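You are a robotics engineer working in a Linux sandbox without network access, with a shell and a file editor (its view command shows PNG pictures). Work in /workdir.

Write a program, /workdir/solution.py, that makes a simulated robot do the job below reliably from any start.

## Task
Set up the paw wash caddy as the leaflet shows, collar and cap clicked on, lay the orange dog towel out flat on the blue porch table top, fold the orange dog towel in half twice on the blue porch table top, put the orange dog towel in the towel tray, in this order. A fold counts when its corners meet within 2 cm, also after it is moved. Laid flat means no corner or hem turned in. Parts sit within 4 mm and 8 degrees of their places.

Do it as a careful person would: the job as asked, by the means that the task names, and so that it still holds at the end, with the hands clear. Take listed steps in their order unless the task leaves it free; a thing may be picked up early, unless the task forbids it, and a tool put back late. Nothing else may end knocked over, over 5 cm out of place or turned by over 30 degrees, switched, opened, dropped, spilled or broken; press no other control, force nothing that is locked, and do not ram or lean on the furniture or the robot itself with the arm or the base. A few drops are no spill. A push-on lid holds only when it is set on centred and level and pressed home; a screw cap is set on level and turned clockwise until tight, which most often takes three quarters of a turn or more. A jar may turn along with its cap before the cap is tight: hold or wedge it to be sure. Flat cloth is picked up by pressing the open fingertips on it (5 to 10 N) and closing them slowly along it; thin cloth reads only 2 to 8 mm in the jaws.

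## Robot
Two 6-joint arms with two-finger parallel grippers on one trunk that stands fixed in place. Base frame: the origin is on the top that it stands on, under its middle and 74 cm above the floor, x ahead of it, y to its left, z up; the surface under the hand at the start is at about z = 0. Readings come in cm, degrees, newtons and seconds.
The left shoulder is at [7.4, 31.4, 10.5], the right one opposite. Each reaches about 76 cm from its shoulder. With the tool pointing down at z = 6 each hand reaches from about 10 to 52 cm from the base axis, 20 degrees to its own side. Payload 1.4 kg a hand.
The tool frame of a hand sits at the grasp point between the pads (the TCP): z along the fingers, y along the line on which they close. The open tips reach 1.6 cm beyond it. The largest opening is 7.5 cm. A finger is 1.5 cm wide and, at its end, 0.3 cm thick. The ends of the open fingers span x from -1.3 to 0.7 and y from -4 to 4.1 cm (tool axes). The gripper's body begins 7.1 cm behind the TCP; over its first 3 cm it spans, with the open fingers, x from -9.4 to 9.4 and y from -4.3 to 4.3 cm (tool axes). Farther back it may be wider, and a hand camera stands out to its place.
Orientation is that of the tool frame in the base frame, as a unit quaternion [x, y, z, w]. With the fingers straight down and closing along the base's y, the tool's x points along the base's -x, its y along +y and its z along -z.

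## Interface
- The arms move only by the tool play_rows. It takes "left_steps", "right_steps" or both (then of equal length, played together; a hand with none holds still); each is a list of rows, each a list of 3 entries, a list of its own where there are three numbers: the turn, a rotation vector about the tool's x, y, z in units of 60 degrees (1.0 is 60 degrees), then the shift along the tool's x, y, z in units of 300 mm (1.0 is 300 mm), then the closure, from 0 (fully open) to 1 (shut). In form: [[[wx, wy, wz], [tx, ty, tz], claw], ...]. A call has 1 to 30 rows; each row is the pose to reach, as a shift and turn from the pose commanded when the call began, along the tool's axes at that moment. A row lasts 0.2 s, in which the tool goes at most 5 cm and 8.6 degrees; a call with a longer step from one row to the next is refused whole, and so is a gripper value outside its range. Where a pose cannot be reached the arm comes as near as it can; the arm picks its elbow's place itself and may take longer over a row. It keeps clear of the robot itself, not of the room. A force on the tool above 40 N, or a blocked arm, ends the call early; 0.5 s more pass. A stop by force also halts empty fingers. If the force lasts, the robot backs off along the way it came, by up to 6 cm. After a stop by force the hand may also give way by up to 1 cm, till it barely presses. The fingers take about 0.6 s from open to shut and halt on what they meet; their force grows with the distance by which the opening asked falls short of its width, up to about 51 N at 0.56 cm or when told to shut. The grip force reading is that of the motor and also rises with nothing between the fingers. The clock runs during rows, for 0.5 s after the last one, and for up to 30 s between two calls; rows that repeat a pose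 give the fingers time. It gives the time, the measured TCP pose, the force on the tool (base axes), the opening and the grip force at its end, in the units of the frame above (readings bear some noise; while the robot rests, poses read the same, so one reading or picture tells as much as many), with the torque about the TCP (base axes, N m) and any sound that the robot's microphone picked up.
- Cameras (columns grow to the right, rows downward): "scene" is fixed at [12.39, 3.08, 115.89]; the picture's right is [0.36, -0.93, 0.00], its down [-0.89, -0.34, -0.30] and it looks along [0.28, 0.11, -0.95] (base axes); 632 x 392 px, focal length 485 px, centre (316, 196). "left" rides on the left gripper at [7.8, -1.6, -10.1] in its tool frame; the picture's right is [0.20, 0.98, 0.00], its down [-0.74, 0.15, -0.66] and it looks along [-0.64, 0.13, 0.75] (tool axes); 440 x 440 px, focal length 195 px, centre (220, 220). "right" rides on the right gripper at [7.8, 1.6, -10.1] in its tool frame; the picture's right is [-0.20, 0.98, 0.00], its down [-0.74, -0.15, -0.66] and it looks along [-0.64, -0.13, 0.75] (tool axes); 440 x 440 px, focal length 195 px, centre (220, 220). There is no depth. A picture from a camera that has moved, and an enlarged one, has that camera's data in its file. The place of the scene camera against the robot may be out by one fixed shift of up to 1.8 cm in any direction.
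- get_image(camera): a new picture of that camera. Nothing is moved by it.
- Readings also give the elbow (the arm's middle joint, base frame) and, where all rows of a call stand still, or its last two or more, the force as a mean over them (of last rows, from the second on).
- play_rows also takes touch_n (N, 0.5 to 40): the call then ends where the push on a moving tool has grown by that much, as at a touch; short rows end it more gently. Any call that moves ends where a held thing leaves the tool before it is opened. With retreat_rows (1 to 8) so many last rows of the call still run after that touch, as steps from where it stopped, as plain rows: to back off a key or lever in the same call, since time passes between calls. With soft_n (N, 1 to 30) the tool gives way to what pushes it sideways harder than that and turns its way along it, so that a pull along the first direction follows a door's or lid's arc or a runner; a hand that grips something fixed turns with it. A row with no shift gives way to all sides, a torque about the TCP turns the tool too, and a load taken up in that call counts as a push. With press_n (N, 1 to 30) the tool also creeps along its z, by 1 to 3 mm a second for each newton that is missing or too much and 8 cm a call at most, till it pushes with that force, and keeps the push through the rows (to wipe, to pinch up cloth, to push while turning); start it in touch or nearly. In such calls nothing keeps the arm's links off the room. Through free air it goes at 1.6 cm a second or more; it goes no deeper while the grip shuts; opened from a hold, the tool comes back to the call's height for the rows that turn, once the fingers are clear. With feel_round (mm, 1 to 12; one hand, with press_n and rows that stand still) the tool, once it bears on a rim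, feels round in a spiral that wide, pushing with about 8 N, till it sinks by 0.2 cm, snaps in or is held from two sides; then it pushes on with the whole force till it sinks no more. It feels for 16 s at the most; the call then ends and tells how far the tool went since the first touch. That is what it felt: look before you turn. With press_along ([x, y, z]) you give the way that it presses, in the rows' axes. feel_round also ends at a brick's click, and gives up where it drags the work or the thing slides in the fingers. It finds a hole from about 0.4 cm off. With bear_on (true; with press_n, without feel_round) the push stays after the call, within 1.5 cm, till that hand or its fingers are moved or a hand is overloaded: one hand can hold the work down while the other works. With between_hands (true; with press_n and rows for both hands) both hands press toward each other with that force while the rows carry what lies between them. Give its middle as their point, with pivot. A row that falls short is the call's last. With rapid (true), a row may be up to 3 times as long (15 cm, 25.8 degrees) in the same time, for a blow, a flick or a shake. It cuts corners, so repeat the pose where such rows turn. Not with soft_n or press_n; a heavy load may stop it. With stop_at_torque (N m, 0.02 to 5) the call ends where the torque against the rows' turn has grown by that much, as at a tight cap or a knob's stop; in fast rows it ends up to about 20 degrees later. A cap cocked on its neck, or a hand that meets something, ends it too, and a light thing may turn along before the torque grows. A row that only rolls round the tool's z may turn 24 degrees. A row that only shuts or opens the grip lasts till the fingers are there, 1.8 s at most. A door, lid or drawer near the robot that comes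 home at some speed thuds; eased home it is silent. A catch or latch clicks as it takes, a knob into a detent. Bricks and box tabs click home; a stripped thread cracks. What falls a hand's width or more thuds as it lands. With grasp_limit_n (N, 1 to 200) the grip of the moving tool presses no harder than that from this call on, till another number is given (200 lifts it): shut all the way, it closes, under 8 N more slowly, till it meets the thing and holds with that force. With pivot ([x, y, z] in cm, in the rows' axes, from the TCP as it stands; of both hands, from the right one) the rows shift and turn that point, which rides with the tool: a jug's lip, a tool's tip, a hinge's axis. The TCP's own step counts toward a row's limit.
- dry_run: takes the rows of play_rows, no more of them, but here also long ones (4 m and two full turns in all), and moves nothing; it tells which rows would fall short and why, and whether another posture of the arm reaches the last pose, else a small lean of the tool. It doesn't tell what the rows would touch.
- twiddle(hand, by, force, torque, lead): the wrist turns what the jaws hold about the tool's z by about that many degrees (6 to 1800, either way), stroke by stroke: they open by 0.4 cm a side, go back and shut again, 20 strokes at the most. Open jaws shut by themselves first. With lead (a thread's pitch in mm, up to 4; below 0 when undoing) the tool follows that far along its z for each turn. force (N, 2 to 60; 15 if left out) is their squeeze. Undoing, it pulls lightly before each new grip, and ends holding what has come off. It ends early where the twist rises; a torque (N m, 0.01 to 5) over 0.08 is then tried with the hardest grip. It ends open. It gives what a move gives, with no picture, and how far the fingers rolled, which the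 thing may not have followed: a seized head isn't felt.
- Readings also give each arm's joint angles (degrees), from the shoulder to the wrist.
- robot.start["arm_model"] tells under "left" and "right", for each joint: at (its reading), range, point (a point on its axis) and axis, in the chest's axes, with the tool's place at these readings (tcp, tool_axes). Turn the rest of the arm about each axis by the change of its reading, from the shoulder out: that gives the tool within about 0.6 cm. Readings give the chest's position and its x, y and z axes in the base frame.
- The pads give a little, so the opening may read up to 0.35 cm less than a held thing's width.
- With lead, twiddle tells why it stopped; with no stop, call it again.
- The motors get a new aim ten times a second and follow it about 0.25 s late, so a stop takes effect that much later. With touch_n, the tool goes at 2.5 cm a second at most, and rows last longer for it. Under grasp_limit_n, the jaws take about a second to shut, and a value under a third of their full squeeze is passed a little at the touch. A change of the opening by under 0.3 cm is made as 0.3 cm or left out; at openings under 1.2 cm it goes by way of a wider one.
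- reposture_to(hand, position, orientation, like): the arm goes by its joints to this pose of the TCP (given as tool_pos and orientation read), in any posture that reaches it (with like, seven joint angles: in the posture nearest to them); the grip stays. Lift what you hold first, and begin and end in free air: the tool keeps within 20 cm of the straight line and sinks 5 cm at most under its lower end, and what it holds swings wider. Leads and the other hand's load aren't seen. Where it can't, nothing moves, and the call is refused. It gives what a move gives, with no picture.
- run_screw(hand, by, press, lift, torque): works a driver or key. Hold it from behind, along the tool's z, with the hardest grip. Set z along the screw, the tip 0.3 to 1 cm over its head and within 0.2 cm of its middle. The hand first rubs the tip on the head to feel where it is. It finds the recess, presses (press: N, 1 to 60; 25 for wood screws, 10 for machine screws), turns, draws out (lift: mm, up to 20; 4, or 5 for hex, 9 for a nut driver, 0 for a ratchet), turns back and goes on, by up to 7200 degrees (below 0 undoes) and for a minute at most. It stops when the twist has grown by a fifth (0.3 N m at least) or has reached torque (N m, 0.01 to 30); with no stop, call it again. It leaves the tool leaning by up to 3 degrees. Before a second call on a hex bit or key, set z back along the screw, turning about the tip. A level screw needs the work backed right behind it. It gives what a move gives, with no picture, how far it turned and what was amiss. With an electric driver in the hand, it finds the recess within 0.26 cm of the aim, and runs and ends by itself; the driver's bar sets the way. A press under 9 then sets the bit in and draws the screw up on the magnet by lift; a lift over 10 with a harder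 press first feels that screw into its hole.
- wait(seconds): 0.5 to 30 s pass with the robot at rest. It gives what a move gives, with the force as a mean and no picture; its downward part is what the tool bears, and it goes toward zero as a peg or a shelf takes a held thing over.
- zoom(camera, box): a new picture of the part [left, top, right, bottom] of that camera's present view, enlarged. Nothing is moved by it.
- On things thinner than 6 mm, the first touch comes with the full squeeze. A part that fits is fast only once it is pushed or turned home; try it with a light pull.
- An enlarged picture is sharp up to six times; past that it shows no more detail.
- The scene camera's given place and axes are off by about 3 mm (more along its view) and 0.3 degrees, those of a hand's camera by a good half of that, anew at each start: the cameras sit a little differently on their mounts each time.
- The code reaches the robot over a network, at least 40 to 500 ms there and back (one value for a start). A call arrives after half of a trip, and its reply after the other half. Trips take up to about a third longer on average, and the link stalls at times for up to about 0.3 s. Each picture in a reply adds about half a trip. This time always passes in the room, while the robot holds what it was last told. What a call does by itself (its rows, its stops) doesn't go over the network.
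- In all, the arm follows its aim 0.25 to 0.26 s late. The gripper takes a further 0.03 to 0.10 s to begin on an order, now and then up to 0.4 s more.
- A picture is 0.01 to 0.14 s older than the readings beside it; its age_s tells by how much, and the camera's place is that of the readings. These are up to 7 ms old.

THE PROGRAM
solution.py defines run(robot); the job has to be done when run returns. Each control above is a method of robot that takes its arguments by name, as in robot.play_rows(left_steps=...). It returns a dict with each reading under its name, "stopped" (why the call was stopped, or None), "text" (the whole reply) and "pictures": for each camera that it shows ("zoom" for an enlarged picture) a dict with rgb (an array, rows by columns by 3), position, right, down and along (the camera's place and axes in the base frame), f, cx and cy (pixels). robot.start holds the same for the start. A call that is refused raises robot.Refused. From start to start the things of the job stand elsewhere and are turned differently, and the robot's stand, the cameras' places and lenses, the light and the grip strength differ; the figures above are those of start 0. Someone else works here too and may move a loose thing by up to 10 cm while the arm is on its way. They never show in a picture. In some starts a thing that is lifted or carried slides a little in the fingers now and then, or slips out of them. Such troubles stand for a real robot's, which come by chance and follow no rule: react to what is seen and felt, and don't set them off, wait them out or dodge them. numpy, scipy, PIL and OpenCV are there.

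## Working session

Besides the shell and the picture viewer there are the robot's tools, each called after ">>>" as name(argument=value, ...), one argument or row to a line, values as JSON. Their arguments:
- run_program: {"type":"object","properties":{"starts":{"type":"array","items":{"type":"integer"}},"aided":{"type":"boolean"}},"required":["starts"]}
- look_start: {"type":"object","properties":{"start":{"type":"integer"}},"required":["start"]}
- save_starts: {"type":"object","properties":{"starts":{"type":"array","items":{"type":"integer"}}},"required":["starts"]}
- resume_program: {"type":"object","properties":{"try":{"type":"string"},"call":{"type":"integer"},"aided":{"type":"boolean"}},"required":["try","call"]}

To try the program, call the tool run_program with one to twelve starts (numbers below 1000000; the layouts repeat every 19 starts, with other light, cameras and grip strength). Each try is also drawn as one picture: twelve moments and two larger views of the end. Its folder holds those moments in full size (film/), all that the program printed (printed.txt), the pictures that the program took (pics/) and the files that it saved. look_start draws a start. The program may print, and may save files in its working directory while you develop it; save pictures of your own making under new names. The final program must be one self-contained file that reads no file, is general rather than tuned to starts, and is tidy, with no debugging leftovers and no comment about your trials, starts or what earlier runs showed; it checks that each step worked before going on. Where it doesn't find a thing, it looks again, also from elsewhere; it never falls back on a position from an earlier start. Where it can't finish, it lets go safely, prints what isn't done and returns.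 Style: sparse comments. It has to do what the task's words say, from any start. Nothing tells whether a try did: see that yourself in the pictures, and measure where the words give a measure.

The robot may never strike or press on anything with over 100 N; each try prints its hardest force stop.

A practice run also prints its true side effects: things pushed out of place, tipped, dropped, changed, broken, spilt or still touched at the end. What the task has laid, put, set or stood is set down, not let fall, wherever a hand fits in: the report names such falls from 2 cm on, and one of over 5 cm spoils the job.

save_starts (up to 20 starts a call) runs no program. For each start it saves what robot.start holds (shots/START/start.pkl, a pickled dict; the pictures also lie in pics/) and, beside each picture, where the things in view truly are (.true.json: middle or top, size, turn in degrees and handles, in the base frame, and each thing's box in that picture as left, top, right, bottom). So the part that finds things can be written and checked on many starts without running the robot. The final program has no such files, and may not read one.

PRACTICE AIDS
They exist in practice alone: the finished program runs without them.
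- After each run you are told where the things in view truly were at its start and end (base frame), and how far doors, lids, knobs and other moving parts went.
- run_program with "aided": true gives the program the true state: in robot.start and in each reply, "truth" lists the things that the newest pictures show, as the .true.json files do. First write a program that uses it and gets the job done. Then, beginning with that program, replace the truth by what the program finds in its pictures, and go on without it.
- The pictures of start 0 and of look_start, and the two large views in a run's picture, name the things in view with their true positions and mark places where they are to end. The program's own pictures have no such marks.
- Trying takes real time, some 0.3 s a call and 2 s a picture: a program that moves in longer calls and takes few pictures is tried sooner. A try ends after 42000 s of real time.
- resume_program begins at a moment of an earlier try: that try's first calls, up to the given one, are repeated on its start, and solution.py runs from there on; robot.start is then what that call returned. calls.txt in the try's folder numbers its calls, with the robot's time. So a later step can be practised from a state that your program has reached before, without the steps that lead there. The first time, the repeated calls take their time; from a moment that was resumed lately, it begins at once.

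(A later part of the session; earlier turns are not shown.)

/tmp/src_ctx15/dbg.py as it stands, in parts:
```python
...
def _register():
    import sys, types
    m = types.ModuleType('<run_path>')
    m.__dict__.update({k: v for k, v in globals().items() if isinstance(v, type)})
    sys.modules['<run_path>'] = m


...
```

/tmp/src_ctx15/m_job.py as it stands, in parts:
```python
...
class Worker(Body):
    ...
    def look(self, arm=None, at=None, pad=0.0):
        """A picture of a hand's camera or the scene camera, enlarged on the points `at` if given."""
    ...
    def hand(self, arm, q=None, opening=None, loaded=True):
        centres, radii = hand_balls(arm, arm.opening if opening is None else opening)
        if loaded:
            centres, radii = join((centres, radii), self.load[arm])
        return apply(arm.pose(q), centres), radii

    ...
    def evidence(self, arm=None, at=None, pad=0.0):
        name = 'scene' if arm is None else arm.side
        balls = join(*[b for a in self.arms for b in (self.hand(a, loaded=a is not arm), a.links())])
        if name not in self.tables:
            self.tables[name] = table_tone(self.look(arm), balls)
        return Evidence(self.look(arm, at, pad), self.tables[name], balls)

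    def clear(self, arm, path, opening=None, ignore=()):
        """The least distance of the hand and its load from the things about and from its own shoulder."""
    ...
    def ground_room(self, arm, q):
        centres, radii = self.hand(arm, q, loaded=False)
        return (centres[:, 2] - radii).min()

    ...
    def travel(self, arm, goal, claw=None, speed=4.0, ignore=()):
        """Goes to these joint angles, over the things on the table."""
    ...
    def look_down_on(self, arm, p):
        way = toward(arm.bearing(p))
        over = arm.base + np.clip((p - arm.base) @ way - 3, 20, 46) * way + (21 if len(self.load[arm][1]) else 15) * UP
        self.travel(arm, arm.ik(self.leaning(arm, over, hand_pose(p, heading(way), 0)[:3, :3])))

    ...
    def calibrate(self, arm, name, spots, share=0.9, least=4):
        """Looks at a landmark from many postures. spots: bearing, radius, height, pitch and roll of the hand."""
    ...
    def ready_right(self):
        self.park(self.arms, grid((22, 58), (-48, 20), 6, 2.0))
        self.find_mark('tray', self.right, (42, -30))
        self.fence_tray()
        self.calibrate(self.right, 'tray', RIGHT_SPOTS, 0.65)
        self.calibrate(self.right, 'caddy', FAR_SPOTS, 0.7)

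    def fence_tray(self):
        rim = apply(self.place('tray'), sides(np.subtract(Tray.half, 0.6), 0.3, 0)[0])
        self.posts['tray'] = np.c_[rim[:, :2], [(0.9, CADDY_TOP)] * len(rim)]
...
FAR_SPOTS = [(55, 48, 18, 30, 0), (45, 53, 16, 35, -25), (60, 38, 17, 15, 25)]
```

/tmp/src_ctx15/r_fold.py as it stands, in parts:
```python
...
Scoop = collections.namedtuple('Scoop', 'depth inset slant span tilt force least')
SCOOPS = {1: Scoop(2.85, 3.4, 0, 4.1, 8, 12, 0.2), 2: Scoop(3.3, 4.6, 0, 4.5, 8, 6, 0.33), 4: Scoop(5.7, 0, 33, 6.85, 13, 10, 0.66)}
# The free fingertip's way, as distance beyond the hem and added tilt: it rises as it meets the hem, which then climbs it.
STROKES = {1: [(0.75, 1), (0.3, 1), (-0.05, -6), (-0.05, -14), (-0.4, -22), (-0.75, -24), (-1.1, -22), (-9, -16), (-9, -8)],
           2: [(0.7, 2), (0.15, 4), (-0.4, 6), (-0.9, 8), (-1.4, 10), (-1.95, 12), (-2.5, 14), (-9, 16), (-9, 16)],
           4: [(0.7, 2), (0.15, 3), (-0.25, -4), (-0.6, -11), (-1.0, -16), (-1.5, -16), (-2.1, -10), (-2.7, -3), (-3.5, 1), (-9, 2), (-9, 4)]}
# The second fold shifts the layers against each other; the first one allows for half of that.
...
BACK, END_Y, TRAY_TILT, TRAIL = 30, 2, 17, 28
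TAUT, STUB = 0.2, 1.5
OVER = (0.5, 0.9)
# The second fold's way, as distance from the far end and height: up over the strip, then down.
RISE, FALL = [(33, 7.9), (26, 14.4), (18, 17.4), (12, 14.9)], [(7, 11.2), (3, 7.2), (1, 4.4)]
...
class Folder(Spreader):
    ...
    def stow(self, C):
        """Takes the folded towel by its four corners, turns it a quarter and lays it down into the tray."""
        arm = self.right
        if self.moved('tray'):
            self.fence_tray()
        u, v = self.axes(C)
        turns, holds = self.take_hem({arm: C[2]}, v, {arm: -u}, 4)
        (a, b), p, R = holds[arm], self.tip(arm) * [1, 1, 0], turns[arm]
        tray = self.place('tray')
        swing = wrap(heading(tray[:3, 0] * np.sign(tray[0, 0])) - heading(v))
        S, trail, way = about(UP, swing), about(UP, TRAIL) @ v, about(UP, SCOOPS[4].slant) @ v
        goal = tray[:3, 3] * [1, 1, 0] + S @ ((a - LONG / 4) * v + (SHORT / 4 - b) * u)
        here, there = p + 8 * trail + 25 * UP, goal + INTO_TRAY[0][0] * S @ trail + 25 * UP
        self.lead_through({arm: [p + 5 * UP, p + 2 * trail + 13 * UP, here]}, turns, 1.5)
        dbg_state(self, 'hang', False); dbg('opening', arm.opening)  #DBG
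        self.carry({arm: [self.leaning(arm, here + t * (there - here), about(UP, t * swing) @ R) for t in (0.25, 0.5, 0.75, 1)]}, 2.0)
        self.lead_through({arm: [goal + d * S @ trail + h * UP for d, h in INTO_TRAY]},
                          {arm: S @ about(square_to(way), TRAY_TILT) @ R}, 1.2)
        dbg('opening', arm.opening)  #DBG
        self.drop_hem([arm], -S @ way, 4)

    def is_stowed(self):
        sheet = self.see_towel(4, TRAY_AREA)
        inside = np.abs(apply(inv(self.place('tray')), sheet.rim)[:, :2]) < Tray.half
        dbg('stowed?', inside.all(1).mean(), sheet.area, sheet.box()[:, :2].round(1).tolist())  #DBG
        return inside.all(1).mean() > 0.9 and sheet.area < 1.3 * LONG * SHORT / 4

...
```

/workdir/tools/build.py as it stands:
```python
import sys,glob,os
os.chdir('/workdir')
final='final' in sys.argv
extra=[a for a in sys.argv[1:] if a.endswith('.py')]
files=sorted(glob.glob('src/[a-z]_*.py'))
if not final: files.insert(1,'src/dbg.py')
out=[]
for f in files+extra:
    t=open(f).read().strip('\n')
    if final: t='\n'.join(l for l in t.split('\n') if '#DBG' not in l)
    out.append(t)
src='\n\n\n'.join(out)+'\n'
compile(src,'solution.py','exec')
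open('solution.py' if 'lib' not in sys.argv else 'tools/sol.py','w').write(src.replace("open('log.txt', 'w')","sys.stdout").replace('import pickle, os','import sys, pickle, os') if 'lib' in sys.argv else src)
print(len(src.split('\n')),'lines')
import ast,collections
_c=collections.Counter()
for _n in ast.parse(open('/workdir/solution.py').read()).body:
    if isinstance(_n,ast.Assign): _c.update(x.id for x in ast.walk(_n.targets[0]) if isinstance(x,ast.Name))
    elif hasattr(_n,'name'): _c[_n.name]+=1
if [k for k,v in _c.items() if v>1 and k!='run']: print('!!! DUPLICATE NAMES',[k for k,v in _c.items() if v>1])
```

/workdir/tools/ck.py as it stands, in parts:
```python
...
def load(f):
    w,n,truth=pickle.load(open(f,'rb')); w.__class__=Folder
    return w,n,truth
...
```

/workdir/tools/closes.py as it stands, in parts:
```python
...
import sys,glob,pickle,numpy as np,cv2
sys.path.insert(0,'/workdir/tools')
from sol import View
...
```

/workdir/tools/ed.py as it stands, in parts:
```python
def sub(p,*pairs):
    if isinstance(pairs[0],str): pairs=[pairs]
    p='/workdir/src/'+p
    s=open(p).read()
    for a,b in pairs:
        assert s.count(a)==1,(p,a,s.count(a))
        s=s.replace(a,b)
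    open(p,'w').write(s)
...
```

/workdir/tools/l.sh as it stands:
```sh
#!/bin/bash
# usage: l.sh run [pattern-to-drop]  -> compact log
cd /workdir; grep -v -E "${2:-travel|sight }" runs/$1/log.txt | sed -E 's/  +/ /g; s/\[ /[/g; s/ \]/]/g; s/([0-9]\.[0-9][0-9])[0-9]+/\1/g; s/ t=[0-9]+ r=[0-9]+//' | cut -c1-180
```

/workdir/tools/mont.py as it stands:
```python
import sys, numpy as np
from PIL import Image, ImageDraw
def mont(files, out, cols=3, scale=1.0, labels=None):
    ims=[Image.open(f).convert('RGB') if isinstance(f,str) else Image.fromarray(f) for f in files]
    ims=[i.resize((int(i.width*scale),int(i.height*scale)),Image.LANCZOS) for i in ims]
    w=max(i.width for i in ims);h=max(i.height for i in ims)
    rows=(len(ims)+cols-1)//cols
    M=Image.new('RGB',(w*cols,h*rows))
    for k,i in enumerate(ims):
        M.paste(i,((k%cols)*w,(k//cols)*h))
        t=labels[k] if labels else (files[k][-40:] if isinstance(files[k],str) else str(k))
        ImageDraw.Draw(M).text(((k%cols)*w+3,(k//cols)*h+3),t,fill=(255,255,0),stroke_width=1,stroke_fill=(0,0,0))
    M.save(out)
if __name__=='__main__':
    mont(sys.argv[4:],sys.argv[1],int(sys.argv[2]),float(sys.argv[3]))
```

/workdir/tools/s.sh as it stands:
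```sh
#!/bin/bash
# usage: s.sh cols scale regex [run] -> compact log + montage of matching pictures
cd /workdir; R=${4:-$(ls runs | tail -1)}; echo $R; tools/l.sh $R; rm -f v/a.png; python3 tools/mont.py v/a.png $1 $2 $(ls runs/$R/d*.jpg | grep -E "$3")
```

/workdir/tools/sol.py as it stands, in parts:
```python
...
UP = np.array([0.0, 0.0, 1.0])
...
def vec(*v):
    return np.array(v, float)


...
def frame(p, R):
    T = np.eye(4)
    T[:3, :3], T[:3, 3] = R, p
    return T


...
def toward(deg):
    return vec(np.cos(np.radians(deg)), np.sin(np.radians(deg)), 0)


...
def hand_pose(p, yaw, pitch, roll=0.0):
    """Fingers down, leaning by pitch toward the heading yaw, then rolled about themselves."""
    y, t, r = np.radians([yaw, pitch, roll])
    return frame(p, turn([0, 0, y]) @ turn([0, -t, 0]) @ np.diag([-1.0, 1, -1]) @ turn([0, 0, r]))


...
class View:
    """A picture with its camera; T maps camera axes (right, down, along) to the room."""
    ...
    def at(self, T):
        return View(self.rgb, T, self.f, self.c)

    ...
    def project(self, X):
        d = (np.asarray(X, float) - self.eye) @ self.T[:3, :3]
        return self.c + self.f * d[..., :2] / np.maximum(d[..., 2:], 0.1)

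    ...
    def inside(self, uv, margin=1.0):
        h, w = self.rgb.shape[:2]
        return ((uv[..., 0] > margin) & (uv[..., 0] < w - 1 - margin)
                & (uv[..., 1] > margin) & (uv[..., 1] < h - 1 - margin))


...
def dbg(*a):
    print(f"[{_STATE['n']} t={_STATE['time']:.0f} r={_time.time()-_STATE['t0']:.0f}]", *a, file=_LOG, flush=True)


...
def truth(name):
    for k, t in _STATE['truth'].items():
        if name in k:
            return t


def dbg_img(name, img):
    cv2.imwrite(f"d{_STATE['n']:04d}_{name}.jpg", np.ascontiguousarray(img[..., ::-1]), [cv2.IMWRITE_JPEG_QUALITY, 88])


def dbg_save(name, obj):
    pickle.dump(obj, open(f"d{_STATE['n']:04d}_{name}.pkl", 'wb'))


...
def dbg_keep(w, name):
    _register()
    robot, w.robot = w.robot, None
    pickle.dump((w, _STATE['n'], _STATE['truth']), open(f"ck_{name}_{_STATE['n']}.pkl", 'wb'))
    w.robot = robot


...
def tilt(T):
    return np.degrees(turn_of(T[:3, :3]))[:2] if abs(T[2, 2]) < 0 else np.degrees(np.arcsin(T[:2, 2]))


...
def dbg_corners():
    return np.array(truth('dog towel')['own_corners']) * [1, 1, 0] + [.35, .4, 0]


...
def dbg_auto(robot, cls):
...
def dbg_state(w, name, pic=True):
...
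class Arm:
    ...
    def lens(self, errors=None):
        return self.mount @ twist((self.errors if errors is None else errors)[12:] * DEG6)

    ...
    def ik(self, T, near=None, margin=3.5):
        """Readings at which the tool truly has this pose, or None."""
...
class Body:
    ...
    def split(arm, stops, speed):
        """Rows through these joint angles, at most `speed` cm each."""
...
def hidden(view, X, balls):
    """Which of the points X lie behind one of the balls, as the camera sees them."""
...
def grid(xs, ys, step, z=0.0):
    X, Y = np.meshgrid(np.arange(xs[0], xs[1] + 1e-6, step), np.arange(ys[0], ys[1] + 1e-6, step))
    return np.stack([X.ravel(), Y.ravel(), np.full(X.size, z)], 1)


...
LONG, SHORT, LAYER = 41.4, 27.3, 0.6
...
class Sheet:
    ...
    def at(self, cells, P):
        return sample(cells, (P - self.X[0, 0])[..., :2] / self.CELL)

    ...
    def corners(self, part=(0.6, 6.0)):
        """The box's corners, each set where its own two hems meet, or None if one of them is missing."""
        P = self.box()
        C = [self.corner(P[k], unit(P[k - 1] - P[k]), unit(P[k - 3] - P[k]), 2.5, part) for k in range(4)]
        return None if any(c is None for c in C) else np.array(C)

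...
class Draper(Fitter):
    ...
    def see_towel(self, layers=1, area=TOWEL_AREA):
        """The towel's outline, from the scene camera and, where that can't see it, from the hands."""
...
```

View /workdir/v/a.png

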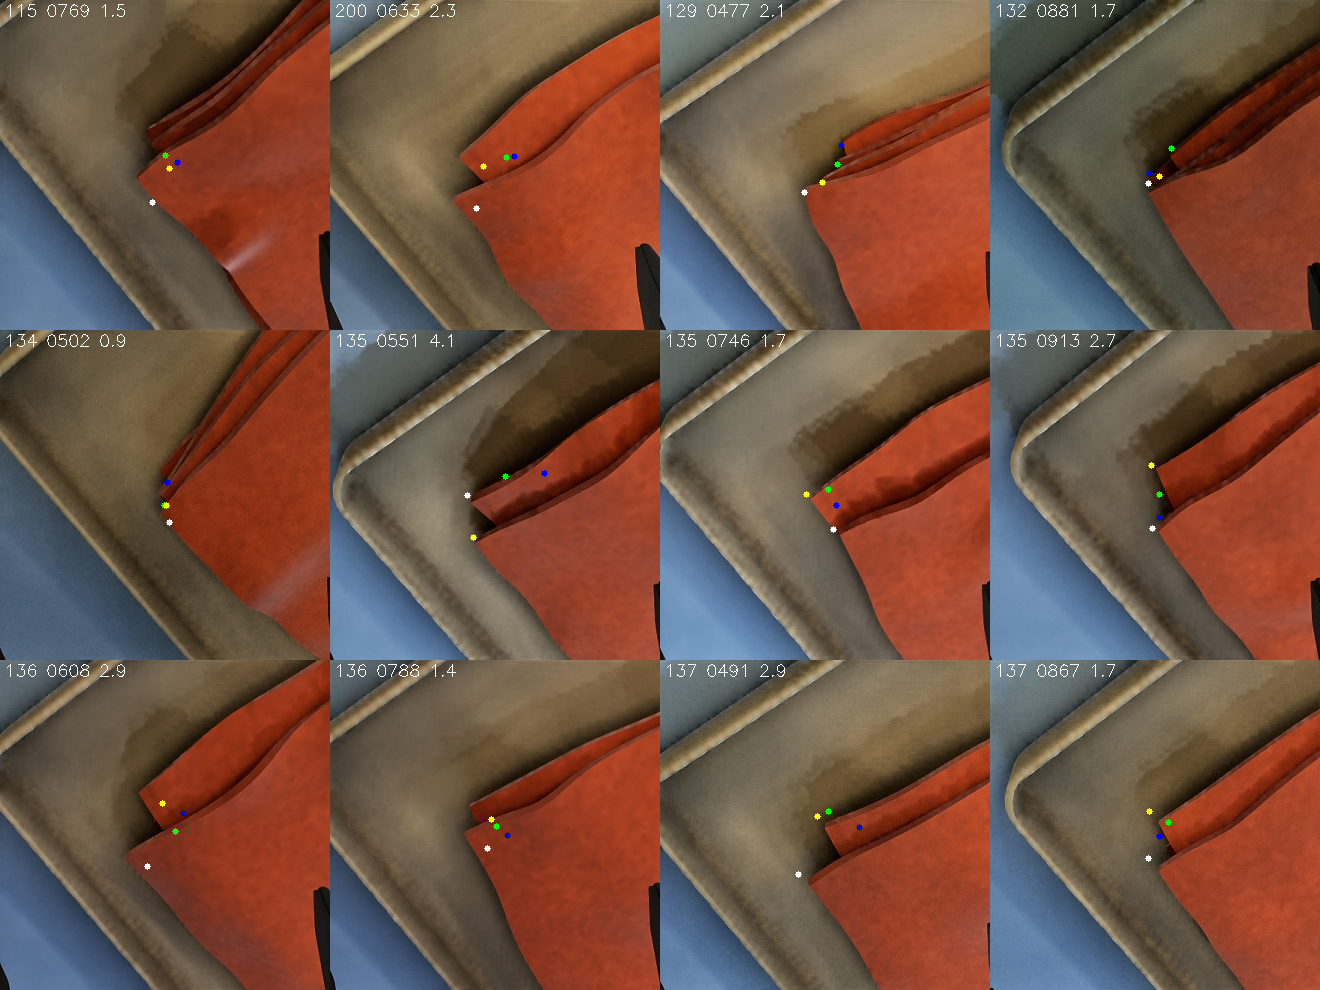

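```bash
cd /workdir && cp -r src /tmp/src_ctx17 && cat > /tmp/e.py <<'E'
import sys; sys.path.insert(0,'/workdir/tools')
from ed import sub,cut
sub('r_fold.py',
 ("4: Scoop(5.7, 0, 33, 6.85, 13, 10, 0.66)}","4: Scoop(5.7, 0, 33, 6.85, 13, 10, 0.75)}"),
 ("4: [(0.7, 2), (0.15, 3), (-0.25, -4), (-0.6, -11), (-1.0, -16), (-1.5, -16), (-2.1, -10), (-2.7, -3), (-3.5, 1), (-9, 2), (-9, 4)]}",
  "4: [(0.7, 1), (0.0, 2), (-0.7, 3), (-1.4, 4), (-2.1, 6), (-2.8, 8), (-3.5, 10), (-4.2, 10), (-9, 10), (-9, 10)]}"),
 ("# The free fingertip's way, as distance beyond the hem and added tilt: it rises as it meets the hem, which then climbs it.",
  "# The free fingertip's way, as distance beyond the hem and added tilt. At a single hem it rises, so that the hem climbs it."),
 ("OVER = (0.5, 0.9)","OVER = (1.0, 0.8)"),
 ("goal = tray[:3, 3] * [1, 1, 0] + S @ ((a - LONG / 4) * v + (SHORT / 4 - b) * u)",
  "goal = tray[:3, 3] * [1, 1, 0] + S @ ((a - LONG / 4 + ROOM[1]) * v + (SHORT / 4 - b - ROOM[0]) * u)"),
 ("TAUT, STUB = 0.2, 1.5","TAUT, STUB = 0.2, 1.5\n# How far from the tray's middle the towel is laid, to leave its corners in view.\nROOM = (1.0, 1.2)"))
sub('m_job.py',
 ("        self.calibrate(self.right, 'caddy', FAR_SPOTS, 0.7)\n","        self.calibrate(self.right, 'caddy', FAR_SPOTS, 0.7)\n        self.look_down_on(self.right, vec(45, -8, 0))\n        self.evidence(self.right)\n"))
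E
python3 /tmp/e.py && cat > lab/low.py <<'E'
def low_view(w, arm, c, az, el, dist):
    for yaw in sorted(range(-40, 100, 10), key=lambda y: abs(y - az)):
        for pitch in (58, 50, 66, 42):
            eye = c - dist * (np.cos(np.radians(el)) * toward(az) - np.sin(np.radians(el)) * UP)
            R = hand_pose(eye, yaw, pitch)[:3, :3]
            T = frame(eye - R @ arm.lens()[:3, 3], R)
            view = w.cameras[arm.side].at(T @ arm.lens())
            q = arm.ik(T, margin=5)
            if q is None or not view.inside(view.project(c), 45) or (c - eye) @ view.T[:3, 2] < 3:
                continue
            if w.clear(arm, [q], None, ['towel']) > 1.5 and w.ground_room(arm, q) > 4.5 and not hidden(view, c + grid((-2, 2), (-2, 2), 2), w.hand(arm, q)).any():
                return q, yaw, pitch


def keep(w, arm, v, name):
    dbg_img('close_' + name, v.rgb)
    dbg_save('close_' + name, (v.rgb, v.T, v.f, v.c, np.array(truth('dog towel')['own_corners']), w.tables.get(arm.side)))


def low_views(w, arm, c, name, views):
    for az, el, dist in views:
        got = low_view(w, arm, c, az, el, dist)
        dbg('low', az, el, dist, got and got[1:])
        if got:
            w.travel(arm, got[0], ignore=['towel'] if False else ())
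            keep(w, arm, w.look(arm, c, 5), f'{name}_low{az}_{el}')
E
cat > /tmp/exp.py <<'E'
def run(robot):
    w = dbg_auto(robot, Folder)
    try:
        sheet = w.see_towel(4)
        dbg_state(w, 'quarter')
        w.stow(sheet.corners())
        dbg('verdict', w.is_stowed()); dbg_state(w, 'tray'); dbg_keep(w, 'tray')
        c = dbg_corners().mean(0) + 0.8 * UP
        w.look_down_on(w.right, c); keep(w, w.right, w.look(w.right, c, 7), 'tray_top')
        low_views(w, w.right, c, 'tray', [(0, 25, 14), (0, 35, 13), (22, 25, 14), (45, 20, 15), (45, 28, 14), (45, 38, 13), (68, 28, 14), (90, 28, 14), (90, 38, 13)])
    except Exception:
        import traceback; dbg('STOPPED', traceback.format_exc())
E
python3 tools/build.py lab/low.py /tmp/exp.py && echo ok
```

```text
2810 lines
ok
```

>>> resume_program(
  try="137_start134",
  call=473,
  aided=true,
)

```text
start 134: the program crashed; ended at 735 s after 0 calls; force stops 0; side effects: none; picture: runs/140_start134/film.png
truly, at the start (base frame, cm): paw washer middle [35.4, 25.7, 4.1], turned -41.0 degrees; paw soap middle [37.3, 17.8, 5.0], turned -82.0 degrees; paw balm stick middle [24.9, 28.3, 3.8], turned 156.0 degrees; mud brush middle [42.4, 42.4, 3.5], turned 105.0 degrees; bristle liner middle [32.1, 35.5, 4.5], turned -106.0 degrees; splash collar middle [28.6, 49.1, 1.4], turned -148.0 degrees; balm cap middle [42.7, 52.8, 1.1], turned -133.0 degrees; orange dog towel middle [42.1, -5.3, 2.3], its own corners [[46.0, -7.9, 0.3], [51.5, 2.0, 0.3], [47.5, -4.9, 6.5], [37.0, -19.8, 0.5]], 25% lying open; blue porch table top top [57.5, 0.0, 0.0], turned -180.0 degrees; tray top [40.0, -35.0, 0.4], turned -90.0 degrees; towel tray middle [40.0, -35.0, 1.5], turned -90.0 degrees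; paw wash caddy middle [50.0, 29.5, 1.5], turned -90.0 degrees
truly, at the end (base frame, cm): paw washer middle [53.3, 32.7, 4.6], turned 11.0 degrees; paw soap middle [54.2, 25.3, 5.5], turned -68.0 degrees; paw balm stick middle [46.2, 25.1, 4.3], turned 115.0 degrees; mud brush middle [45.5, 32.8, 4.0], turned 90.0 degrees; bristle liner middle [53.4, 32.7, 5.4], turned -114.0 degrees; splash collar middle [53.3, 32.7, 8.9], turned 175.0 degrees; balm cap middle [46.2, 25.1, 7.5], turned -172.0 degrees; orange dog towel middle [32.2, 10.2, 1.3], its own corners [[38.4, 0.4, 2.0], [38.1, 1.2, 2.3], [38.9, 0.2, 0.3], [38.8, 0.5, 1.5]], 26% lying open; blue porch table top top [57.5, 0.0, 0.0], turned -180.0 degrees; tray top [40.0, -35.0, 0.4], turned -90.0 degrees; paw wash caddy middle [50.1, 29.5, 1.5], turned -90.0 degrees; towel tray middle [40.0, -35.0, 1.5], turned -90.0 degrees; leaflet middle [72.4, 24.0, 13.3], turned -96.0 degrees
Traceback (most recent call last):
  File "solution.py", line 2799, in run
    w = dbg_auto(robot, Folder)
  File "solution.py", line 273, in dbg_auto
    w = dbg_resume(robot, f[len('/workdir/runs/'):], cls)
  File "solution.py", line 200, in dbg_resume
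    w, _STATE['n'], _STATE['truth'] = pickle.load(open('/workdir/runs/' + path, 'rb'))
                                      ~~~~~~~~~~~^^^^^^^^^^^^^^^^^^^^^^^^^^^^^^^^^^^^^
AttributeError: Can't get attribute 'Lab' on <module '<run_path>'>
```

```bash
cd /workdir && python3 - <<'E'
import sys; sys.path.insert(0,'/workdir/tools')
from ed import sub
sub('dbg.py',("    sys.modules['<run_path>'] = m","    m.__dict__.setdefault('Lab', Folder)\n    sys.modules['<run_path>'] = m"))
E
python3 tools/build.py lab/low.py /tmp/exp.py
```

```text
2811 lines
```

>>> resume_program(
  try="137_start134",
  call=473,
  aided=true,
)

```text
start 134: the program ran to its end; ended at 816 s after 49 calls; force stops 0; side effects: none; picture: runs/141_start134/film.png
truly, at the start (base frame, cm): paw washer middle [35.4, 25.7, 4.1], turned -41.0 degrees; paw soap middle [37.3, 17.8, 5.0], turned -82.0 degrees; paw balm stick middle [24.9, 28.3, 3.8], turned 156.0 degrees; mud brush middle [42.4, 42.4, 3.5], turned 105.0 degrees; bristle liner middle [32.1, 35.5, 4.5], turned -106.0 degrees; splash collar middle [28.6, 49.1, 1.4], turned -148.0 degrees; balm cap middle [42.7, 52.8, 1.1], turned -133.0 degrees; orange dog towel middle [42.1, -5.3, 2.3], its own corners [[46.0, -7.9, 0.3], [51.5, 2.0, 0.3], [47.5, -4.9, 6.5], [37.0, -19.8, 0.5]], 25% lying open; blue porch table top top [57.5, 0.0, 0.0], turned -180.0 degrees; tray top [40.0, -35.0, 0.4], turned -90.0 degrees; towel tray middle [40.0, -35.0, 1.5], turned -90.0 degrees; paw wash caddy middle [50.0, 29.5, 1.5], turned -90.0 degrees
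truly, at the end (base frame, cm): paw washer middle [53.3, 32.7, 4.6], turned 11.0 degrees; paw soap middle [54.2, 25.3, 5.5], turned -68.0 degrees; paw balm stick middle [46.2, 25.1, 4.3], turned 115.0 degrees; mud brush middle [45.5, 32.8, 4.0], turned 90.0 degrees; bristle liner middle [53.4, 32.7, 5.4], turned -114.0 degrees; splash collar middle [53.3, 32.7, 8.9], turned 175.0 degrees; balm cap middle [46.2, 25.1, 7.5], turned -172.0 degrees; orange dog towel middle [40.3, -33.4, 1.8], its own corners [[32.1, -40.7, 2.9], [33.3, -41.0, 3.2], [33.4, -41.2, 1.1], [32.4, -40.9, 2.0]], 26% lying open; blue porch table top top [57.5, 0.0, 0.0], turned -180.0 degrees; towel tray middle [40.0, -35.0, 1.5], turned -90.0 degrees; paw wash caddy middle [50.1, 29.5, 1.5], turned -90.0 degrees; leaflet middle [72.4, 24.0, 13.3], turned -96.0 degrees
```

```bash
cd /workdir && tools/s.sh 4 0.75 'close_|towel_tray'
```

```text
141_start134
[473] resumed 137_start134/ck_quarter_473.pkl 0.0
[476] towel [[38.4, 0.4, 2.0], [38.1, 1.2, 2.3], [38.9, 0.2, 0.3], [38.8, 0.5, 1.5]] open 0.26 top 4.3
[477] TOWEL quarter [[38.4, 0.4, 2.0], [38.1, 1.2, 2.3], [38.9, 0.2, 0.3], [38.8, 0.5, 1.5]] top 4.3
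[477] A-B [0.3 -0.8] D-C [-0.1 0.3] B-C [-0.8 1.] A-D [-0.4 -0.1] max 1.28
[478] moved? tray None 1.0
[481] corner right [38.09 0.86] [-0.44 -0.26] tip [36.67 2.81 5.97]
[484] holds [4.51 3.21]
[484] share 1
[485] shut [0.27 -1.41 1.04 1.03 52.2]
[486] grip 1.01
[487] TOWEL shut [[37.7, 2.7, 4.6], [37.6, 3.1, 5.1], [36.5, 3.7, 1.2], [36.6, 2.9, 2.9]] top 5.1
[488] TOWEL hang [[33.1, 8.3, 27.3], [32.8, 8.5, 27.9], [33.4, 10.2, 24.1], [32.8, 9.0, 25.5]] top 27.9
[488] opening 0.99
[490] opening 0.91
[491] TOWEL down [[36.5, -38.2, 6.6], [37.2, -38.2, 6.8], [36.0, -37.8, 3.0], [35.8, -37.4, 4.8]] top 6.8
[492] release tilt -2.47
[503] towel [[32.1, -40.7, 2.9], [33.3, -41.0, 3.2], [33.4, -41.2, 1.1], [32.4, -40.9, 2.0]] open 0.26 top 4.1
[503] stowed? 1.0 312.97 [[28.2, -25.4], [50.1, -23.8], [51.3, -40.3], [29.4, -41.9]]
[503] verdict True
[504] TOWEL tray [[32.1, -40.7, 2.9], [33.3, -41.0, 3.2], [33.4, -41.2, 1.1], [32.4, -40.9, 2.0]] top 4.1
[504] A-B [-1.2 0.3] D-C [-1. 0.3] B-C [-0.1 0.2] A-D [-0.3 0.2] max 1.39
[506] low 0 25 14 (0, 58)
[508] low 0 35 13 (0, 50)
[510] low 22 25 14 (20, 58)
[512] low 45 20 15 None
[512] low 45 28 14 (40, 58)
[514] low 45 38 13 (40, 50)
[516] low 68 28 14 (60, 58)
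[518] low 90 28 14 (60, 50)
[520] low 90 38 13 (70, 42)
```

View /workdir/v/a.png

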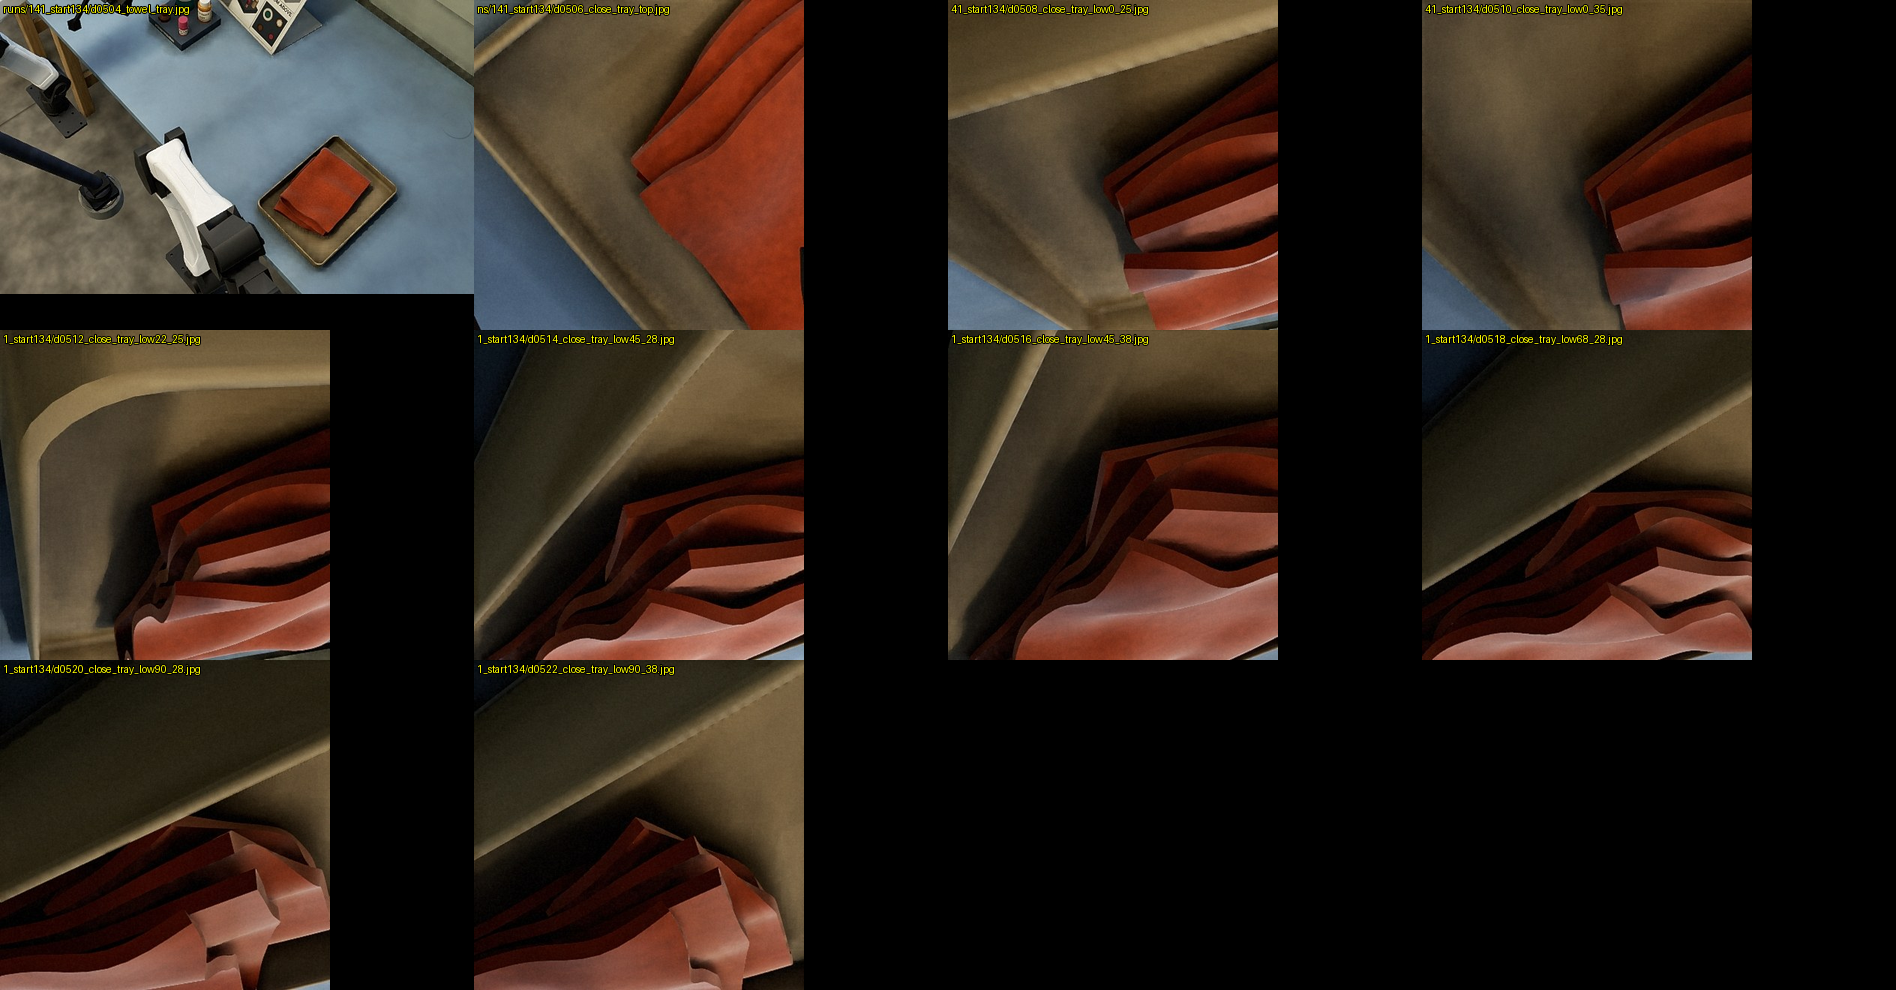

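```bash
cd /workdir && python3 tools/build.py lib >/dev/null && cat > /tmp/a.py <<'E'
import sys,glob,pickle,numpy as np,cv2
sys.path.insert(0,'/workdir/tools')
from sol import View
ims=[]
for f in sorted(glob.glob('/workdir/runs/141*/*close_*.pkl')):
    rgb,T,fo,c,C,tab=pickle.load(open(f,'rb')); v=View(rgb,T,fo,c)
    im=np.ascontiguousarray((255*(rgb[...,::-1]/255.)**0.65).astype(np.uint8))
    for k,col in zip(np.argsort(C[:,2]),[(255,0,0),(0,255,0),(0,255,255),(255,255,255)]):
        u=v.project(C[k]+[-.2,-.1,0]); cv2.circle(im,(int(u[0]),int(u[1])),3,col,-1)
    im=np.ascontiguousarray(im[::-1,::-1]); cv2.putText(im,f.split('_')[-2]+f.split('_')[-1][:-4],(4,16),0,.55,(255,255,255),1); ims.append(im); print(f,v.f,v.c,v.eye)
cv2.imwrite('/workdir/v/a.png',np.vstack([np.hstack(ims[i:i+3]) for i in range(0,9,3)]))
E
python3 /tmp/a.py; sed -n 75,167p src/d_caddy.py
```

```text
/workdir/runs/141_start134/d0506_close_tray_top.pkl 818.9 [209. 494.] [ 22.6  -34.6   25.66]
/workdir/runs/141_start134/d0508_close_tray_low0_25.pkl 601.3 [208.7 611.8] [ 20.18 -40.33   6.72]
/workdir/runs/141_start134/d0510_close_tray_low0_35.pkl 540.8 [209.8 602.8] [ 22.55 -40.58   7.93]
/workdir/runs/141_start134/d0512_close_tray_low22_25.pkl 588.9 [177.3 585.7] [ 21.12 -45.16   6.4 ]
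/workdir/runs/141_start134/d0514_close_tray_low45_28.pkl 584.9 [150.7 655. ] [ 24.31 -49.29   7.12]
/workdir/runs/141_start134/d0516_close_tray_low45_38.pkl 544.2 [174.9 612.2] [ 25.97 -47.73   8.7 ]
/workdir/runs/141_start134/d0518_close_tray_low68_28.pkl 588.9 [129.1 662.5] [ 28.3  -51.94   7.27]
/workdir/runs/141_start134/d0520_close_tray_low90_28.pkl 584.9 [-174.1  658. ] [ 33.32 -52.83   7.22]
/workdir/runs/141_start134/d0522_close_tray_low90_38.pkl 544.2 [ 21.8 612.2] [ 33.02 -50.64   8.8 ]
        P += (eye - P) * ((CADDY_TOP - P[:, 2]) / (eye[2] - P[:, 2]))[:, None]
        inner, outer = (np.clip(np.rint((P + d * N)[:, :2] / step).astype(int) + pad, 0, 2 * pad)
                        for d in vec(-1, 1) * mark.half[0] / 15)
        score = 0
        for (a, b), (c, d) in zip(inner, outer):
            rise = tone[c:c + 2 * n + 1, d:d + 2 * n + 1] - tone[a:a + 2 * n + 1, b:b + 2 * n + 1]
            score = score + np.nan_to_num(np.clip(rise, -0.5, 0.6)) / (0.6 * len(P))
        i, j = np.unravel_index(score.argmax(), score.shape)
        if score[i, j] > best[0]:
            best = (score[i, j], vec(X[i + pad, 0], Y[0, j + pad], yaw))
    return best[1], best[0]


def fit_mark(view, mark, C, blockers=NOTHING, spread=(3, 3, 1.5, 2, 2, 5)):
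    """Fits a landmark's edges from its rough pose C. Gives its pose as this view has it, the
    information of that pose (about its own axes) and the share of edge that matched."""
    P, N, sure = mark.edges(apply(inv(C), view.eye))
    W = apply(C, P)
    keep = view.inside(view.project(W), 4) & ~hidden(view, W, blockers)
    P, N, sure = P[keep], N[keep], sure[keep]
    if sure.sum() < 24:
        return C, np.zeros((6, 6)), 0.0
    img = mark.tone(blurred(view.rgb))
    scale = view.f / np.linalg.norm(C[:3, 3] - view.eye)
    x, prior = np.zeros(6), np.diag(1 / vec(*spread) ** 2)

    def strength(inner, outer):
        return np.where(sure[:, None], outer - inner, np.abs(outer - inner))

    def residual(x):
        return ((view.project(apply(C @ twist(x * DEG6), P)) - found) * n).sum(1) / max(0.4, 0.15 * reach * scale)

    for reach in (0.11 * mark.half[0], 0.065 * mark.half[0], 0.04 * mark.half[0], 0.027 * mark.half[0]):
        T = C @ twist(x * DEG6)
        u, n = edge_normals(view, apply(T, P), np.cross(N, UP) @ T[:3, :3].T, N @ T[:3, :3].T)
        found, power = search_edges(img, u, n, max(2.0, reach * scale), strength)
        x, H = fit_steps(residual, x, (power > 3) * np.where(sure, 1.0, 0.3 * (reach < 0.4)), prior)
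    return C @ twist(x * DEG6), H / 12, ((np.abs(residual(x)) < 2.5) & (power > 3))[sure].mean()


class Survey:
    """Works out the errors of both arms and of the scene camera from pictures of landmarks."""
    ARM = np.r_[1.5, 1.5, 0.8, 0.6, 1.0, 0.3, 1.0, 1.2, 1.2, 2.5, 2.0, 3.0, 0.15, 0.15, 0.25, 0.2, 0.2, 0.2]
    SCENE = vec(1.0, 1.0, 1.0, 0.25, 0.25, 0.25)
    PLAY = vec(0.08, 0.08, 0.08, 0.25, 0.25, 0.25)

    def __init__(self, body, scene):
        self.body, self.scene_as_given = body, scene
        self.x = np.zeros(42)
        self.places = []
        self.sightings = []

    def scene(self, x=None):
        e = (self.x if x is None else x)[36:42] * DEG6
        return frame(self.scene_as_given[:3, 3] + e[:3], turn(e[3:]) @ self.scene_as_given[:3, :3])

    def camera(self, arm, q, x):
        if arm is None:
            return self.scene(x)
        return arm.camera(q, x[:18] if arm.side == 'left' else x[18:36])

    def add(self, k, arm, q, view, seen, H):
        """Notes that this view shows the landmark at place k with the pose `seen`."""
        play = np.zeros((6, 6))
        if arm is not None:
            S = inv(seen) @ arm.pose(q)
            lever = np.eye(6)
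            lever[:3, 3:] = np.cross(S[:3, 3], np.eye(3)).T * np.radians(1)
            play = lever @ np.diag(self.PLAY ** 2) @ lever.T
        root = np.linalg.cholesky(np.linalg.inv(np.linalg.inv(H + 1e-4 * np.eye(6)) + play)).T
        self.sightings.append((arm, q, inv(view.T) @ seen, root, k))

    def misfit(self, x, sighting):
        arm, q, seen, root, k = sighting
        D = inv(self.camera(arm, q, x) @ seen) @ flat_pose(x[42 + 3 * k:45 + 3 * k])
        return root @ np.r_[D[:3, 3], np.degrees(turn_of(D[:3, :3]))]

    def solve(self, steps=2):
        spread = np.r_[self.ARM, self.ARM, self.SCENE, np.full(3 * len(self.places), 1e3)]
        x = np.r_[self.x, np.ravel(self.places)]
        for _ in range(steps):
            H, g = np.diag(1 / spread ** 2), x / spread ** 2
            for s in self.sightings:
                first = 36 if s[0] is None else 0 if s[0].side == 'left' else 18
                own = np.r_[first:first + (6 if s[0] is None else 18), 42 + 3 * s[4]:45 + 3 * s[4]]
                r = self.misfit(x, s)
                J = np.stack([(self.misfit(x + 1e-3 * np.eye(len(x))[i], s) - r) / 1e-3 for i in own], 1)
                w = 1 / (1 + r @ r / 40) if len(self.sightings) > 6 and s is not self.sightings[-1] else 1
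                H[np.ix_(own, own)] += w * J.T @ J
                g[own] += w * J.T @ r
            x = x - np.linalg.solve(H, g)
        self.x, self.places = x[:42], list(x[42:].reshape(-1, 3))
        self.body.left.errors, self.body.right.errors = x[:18], x[18:36]
```

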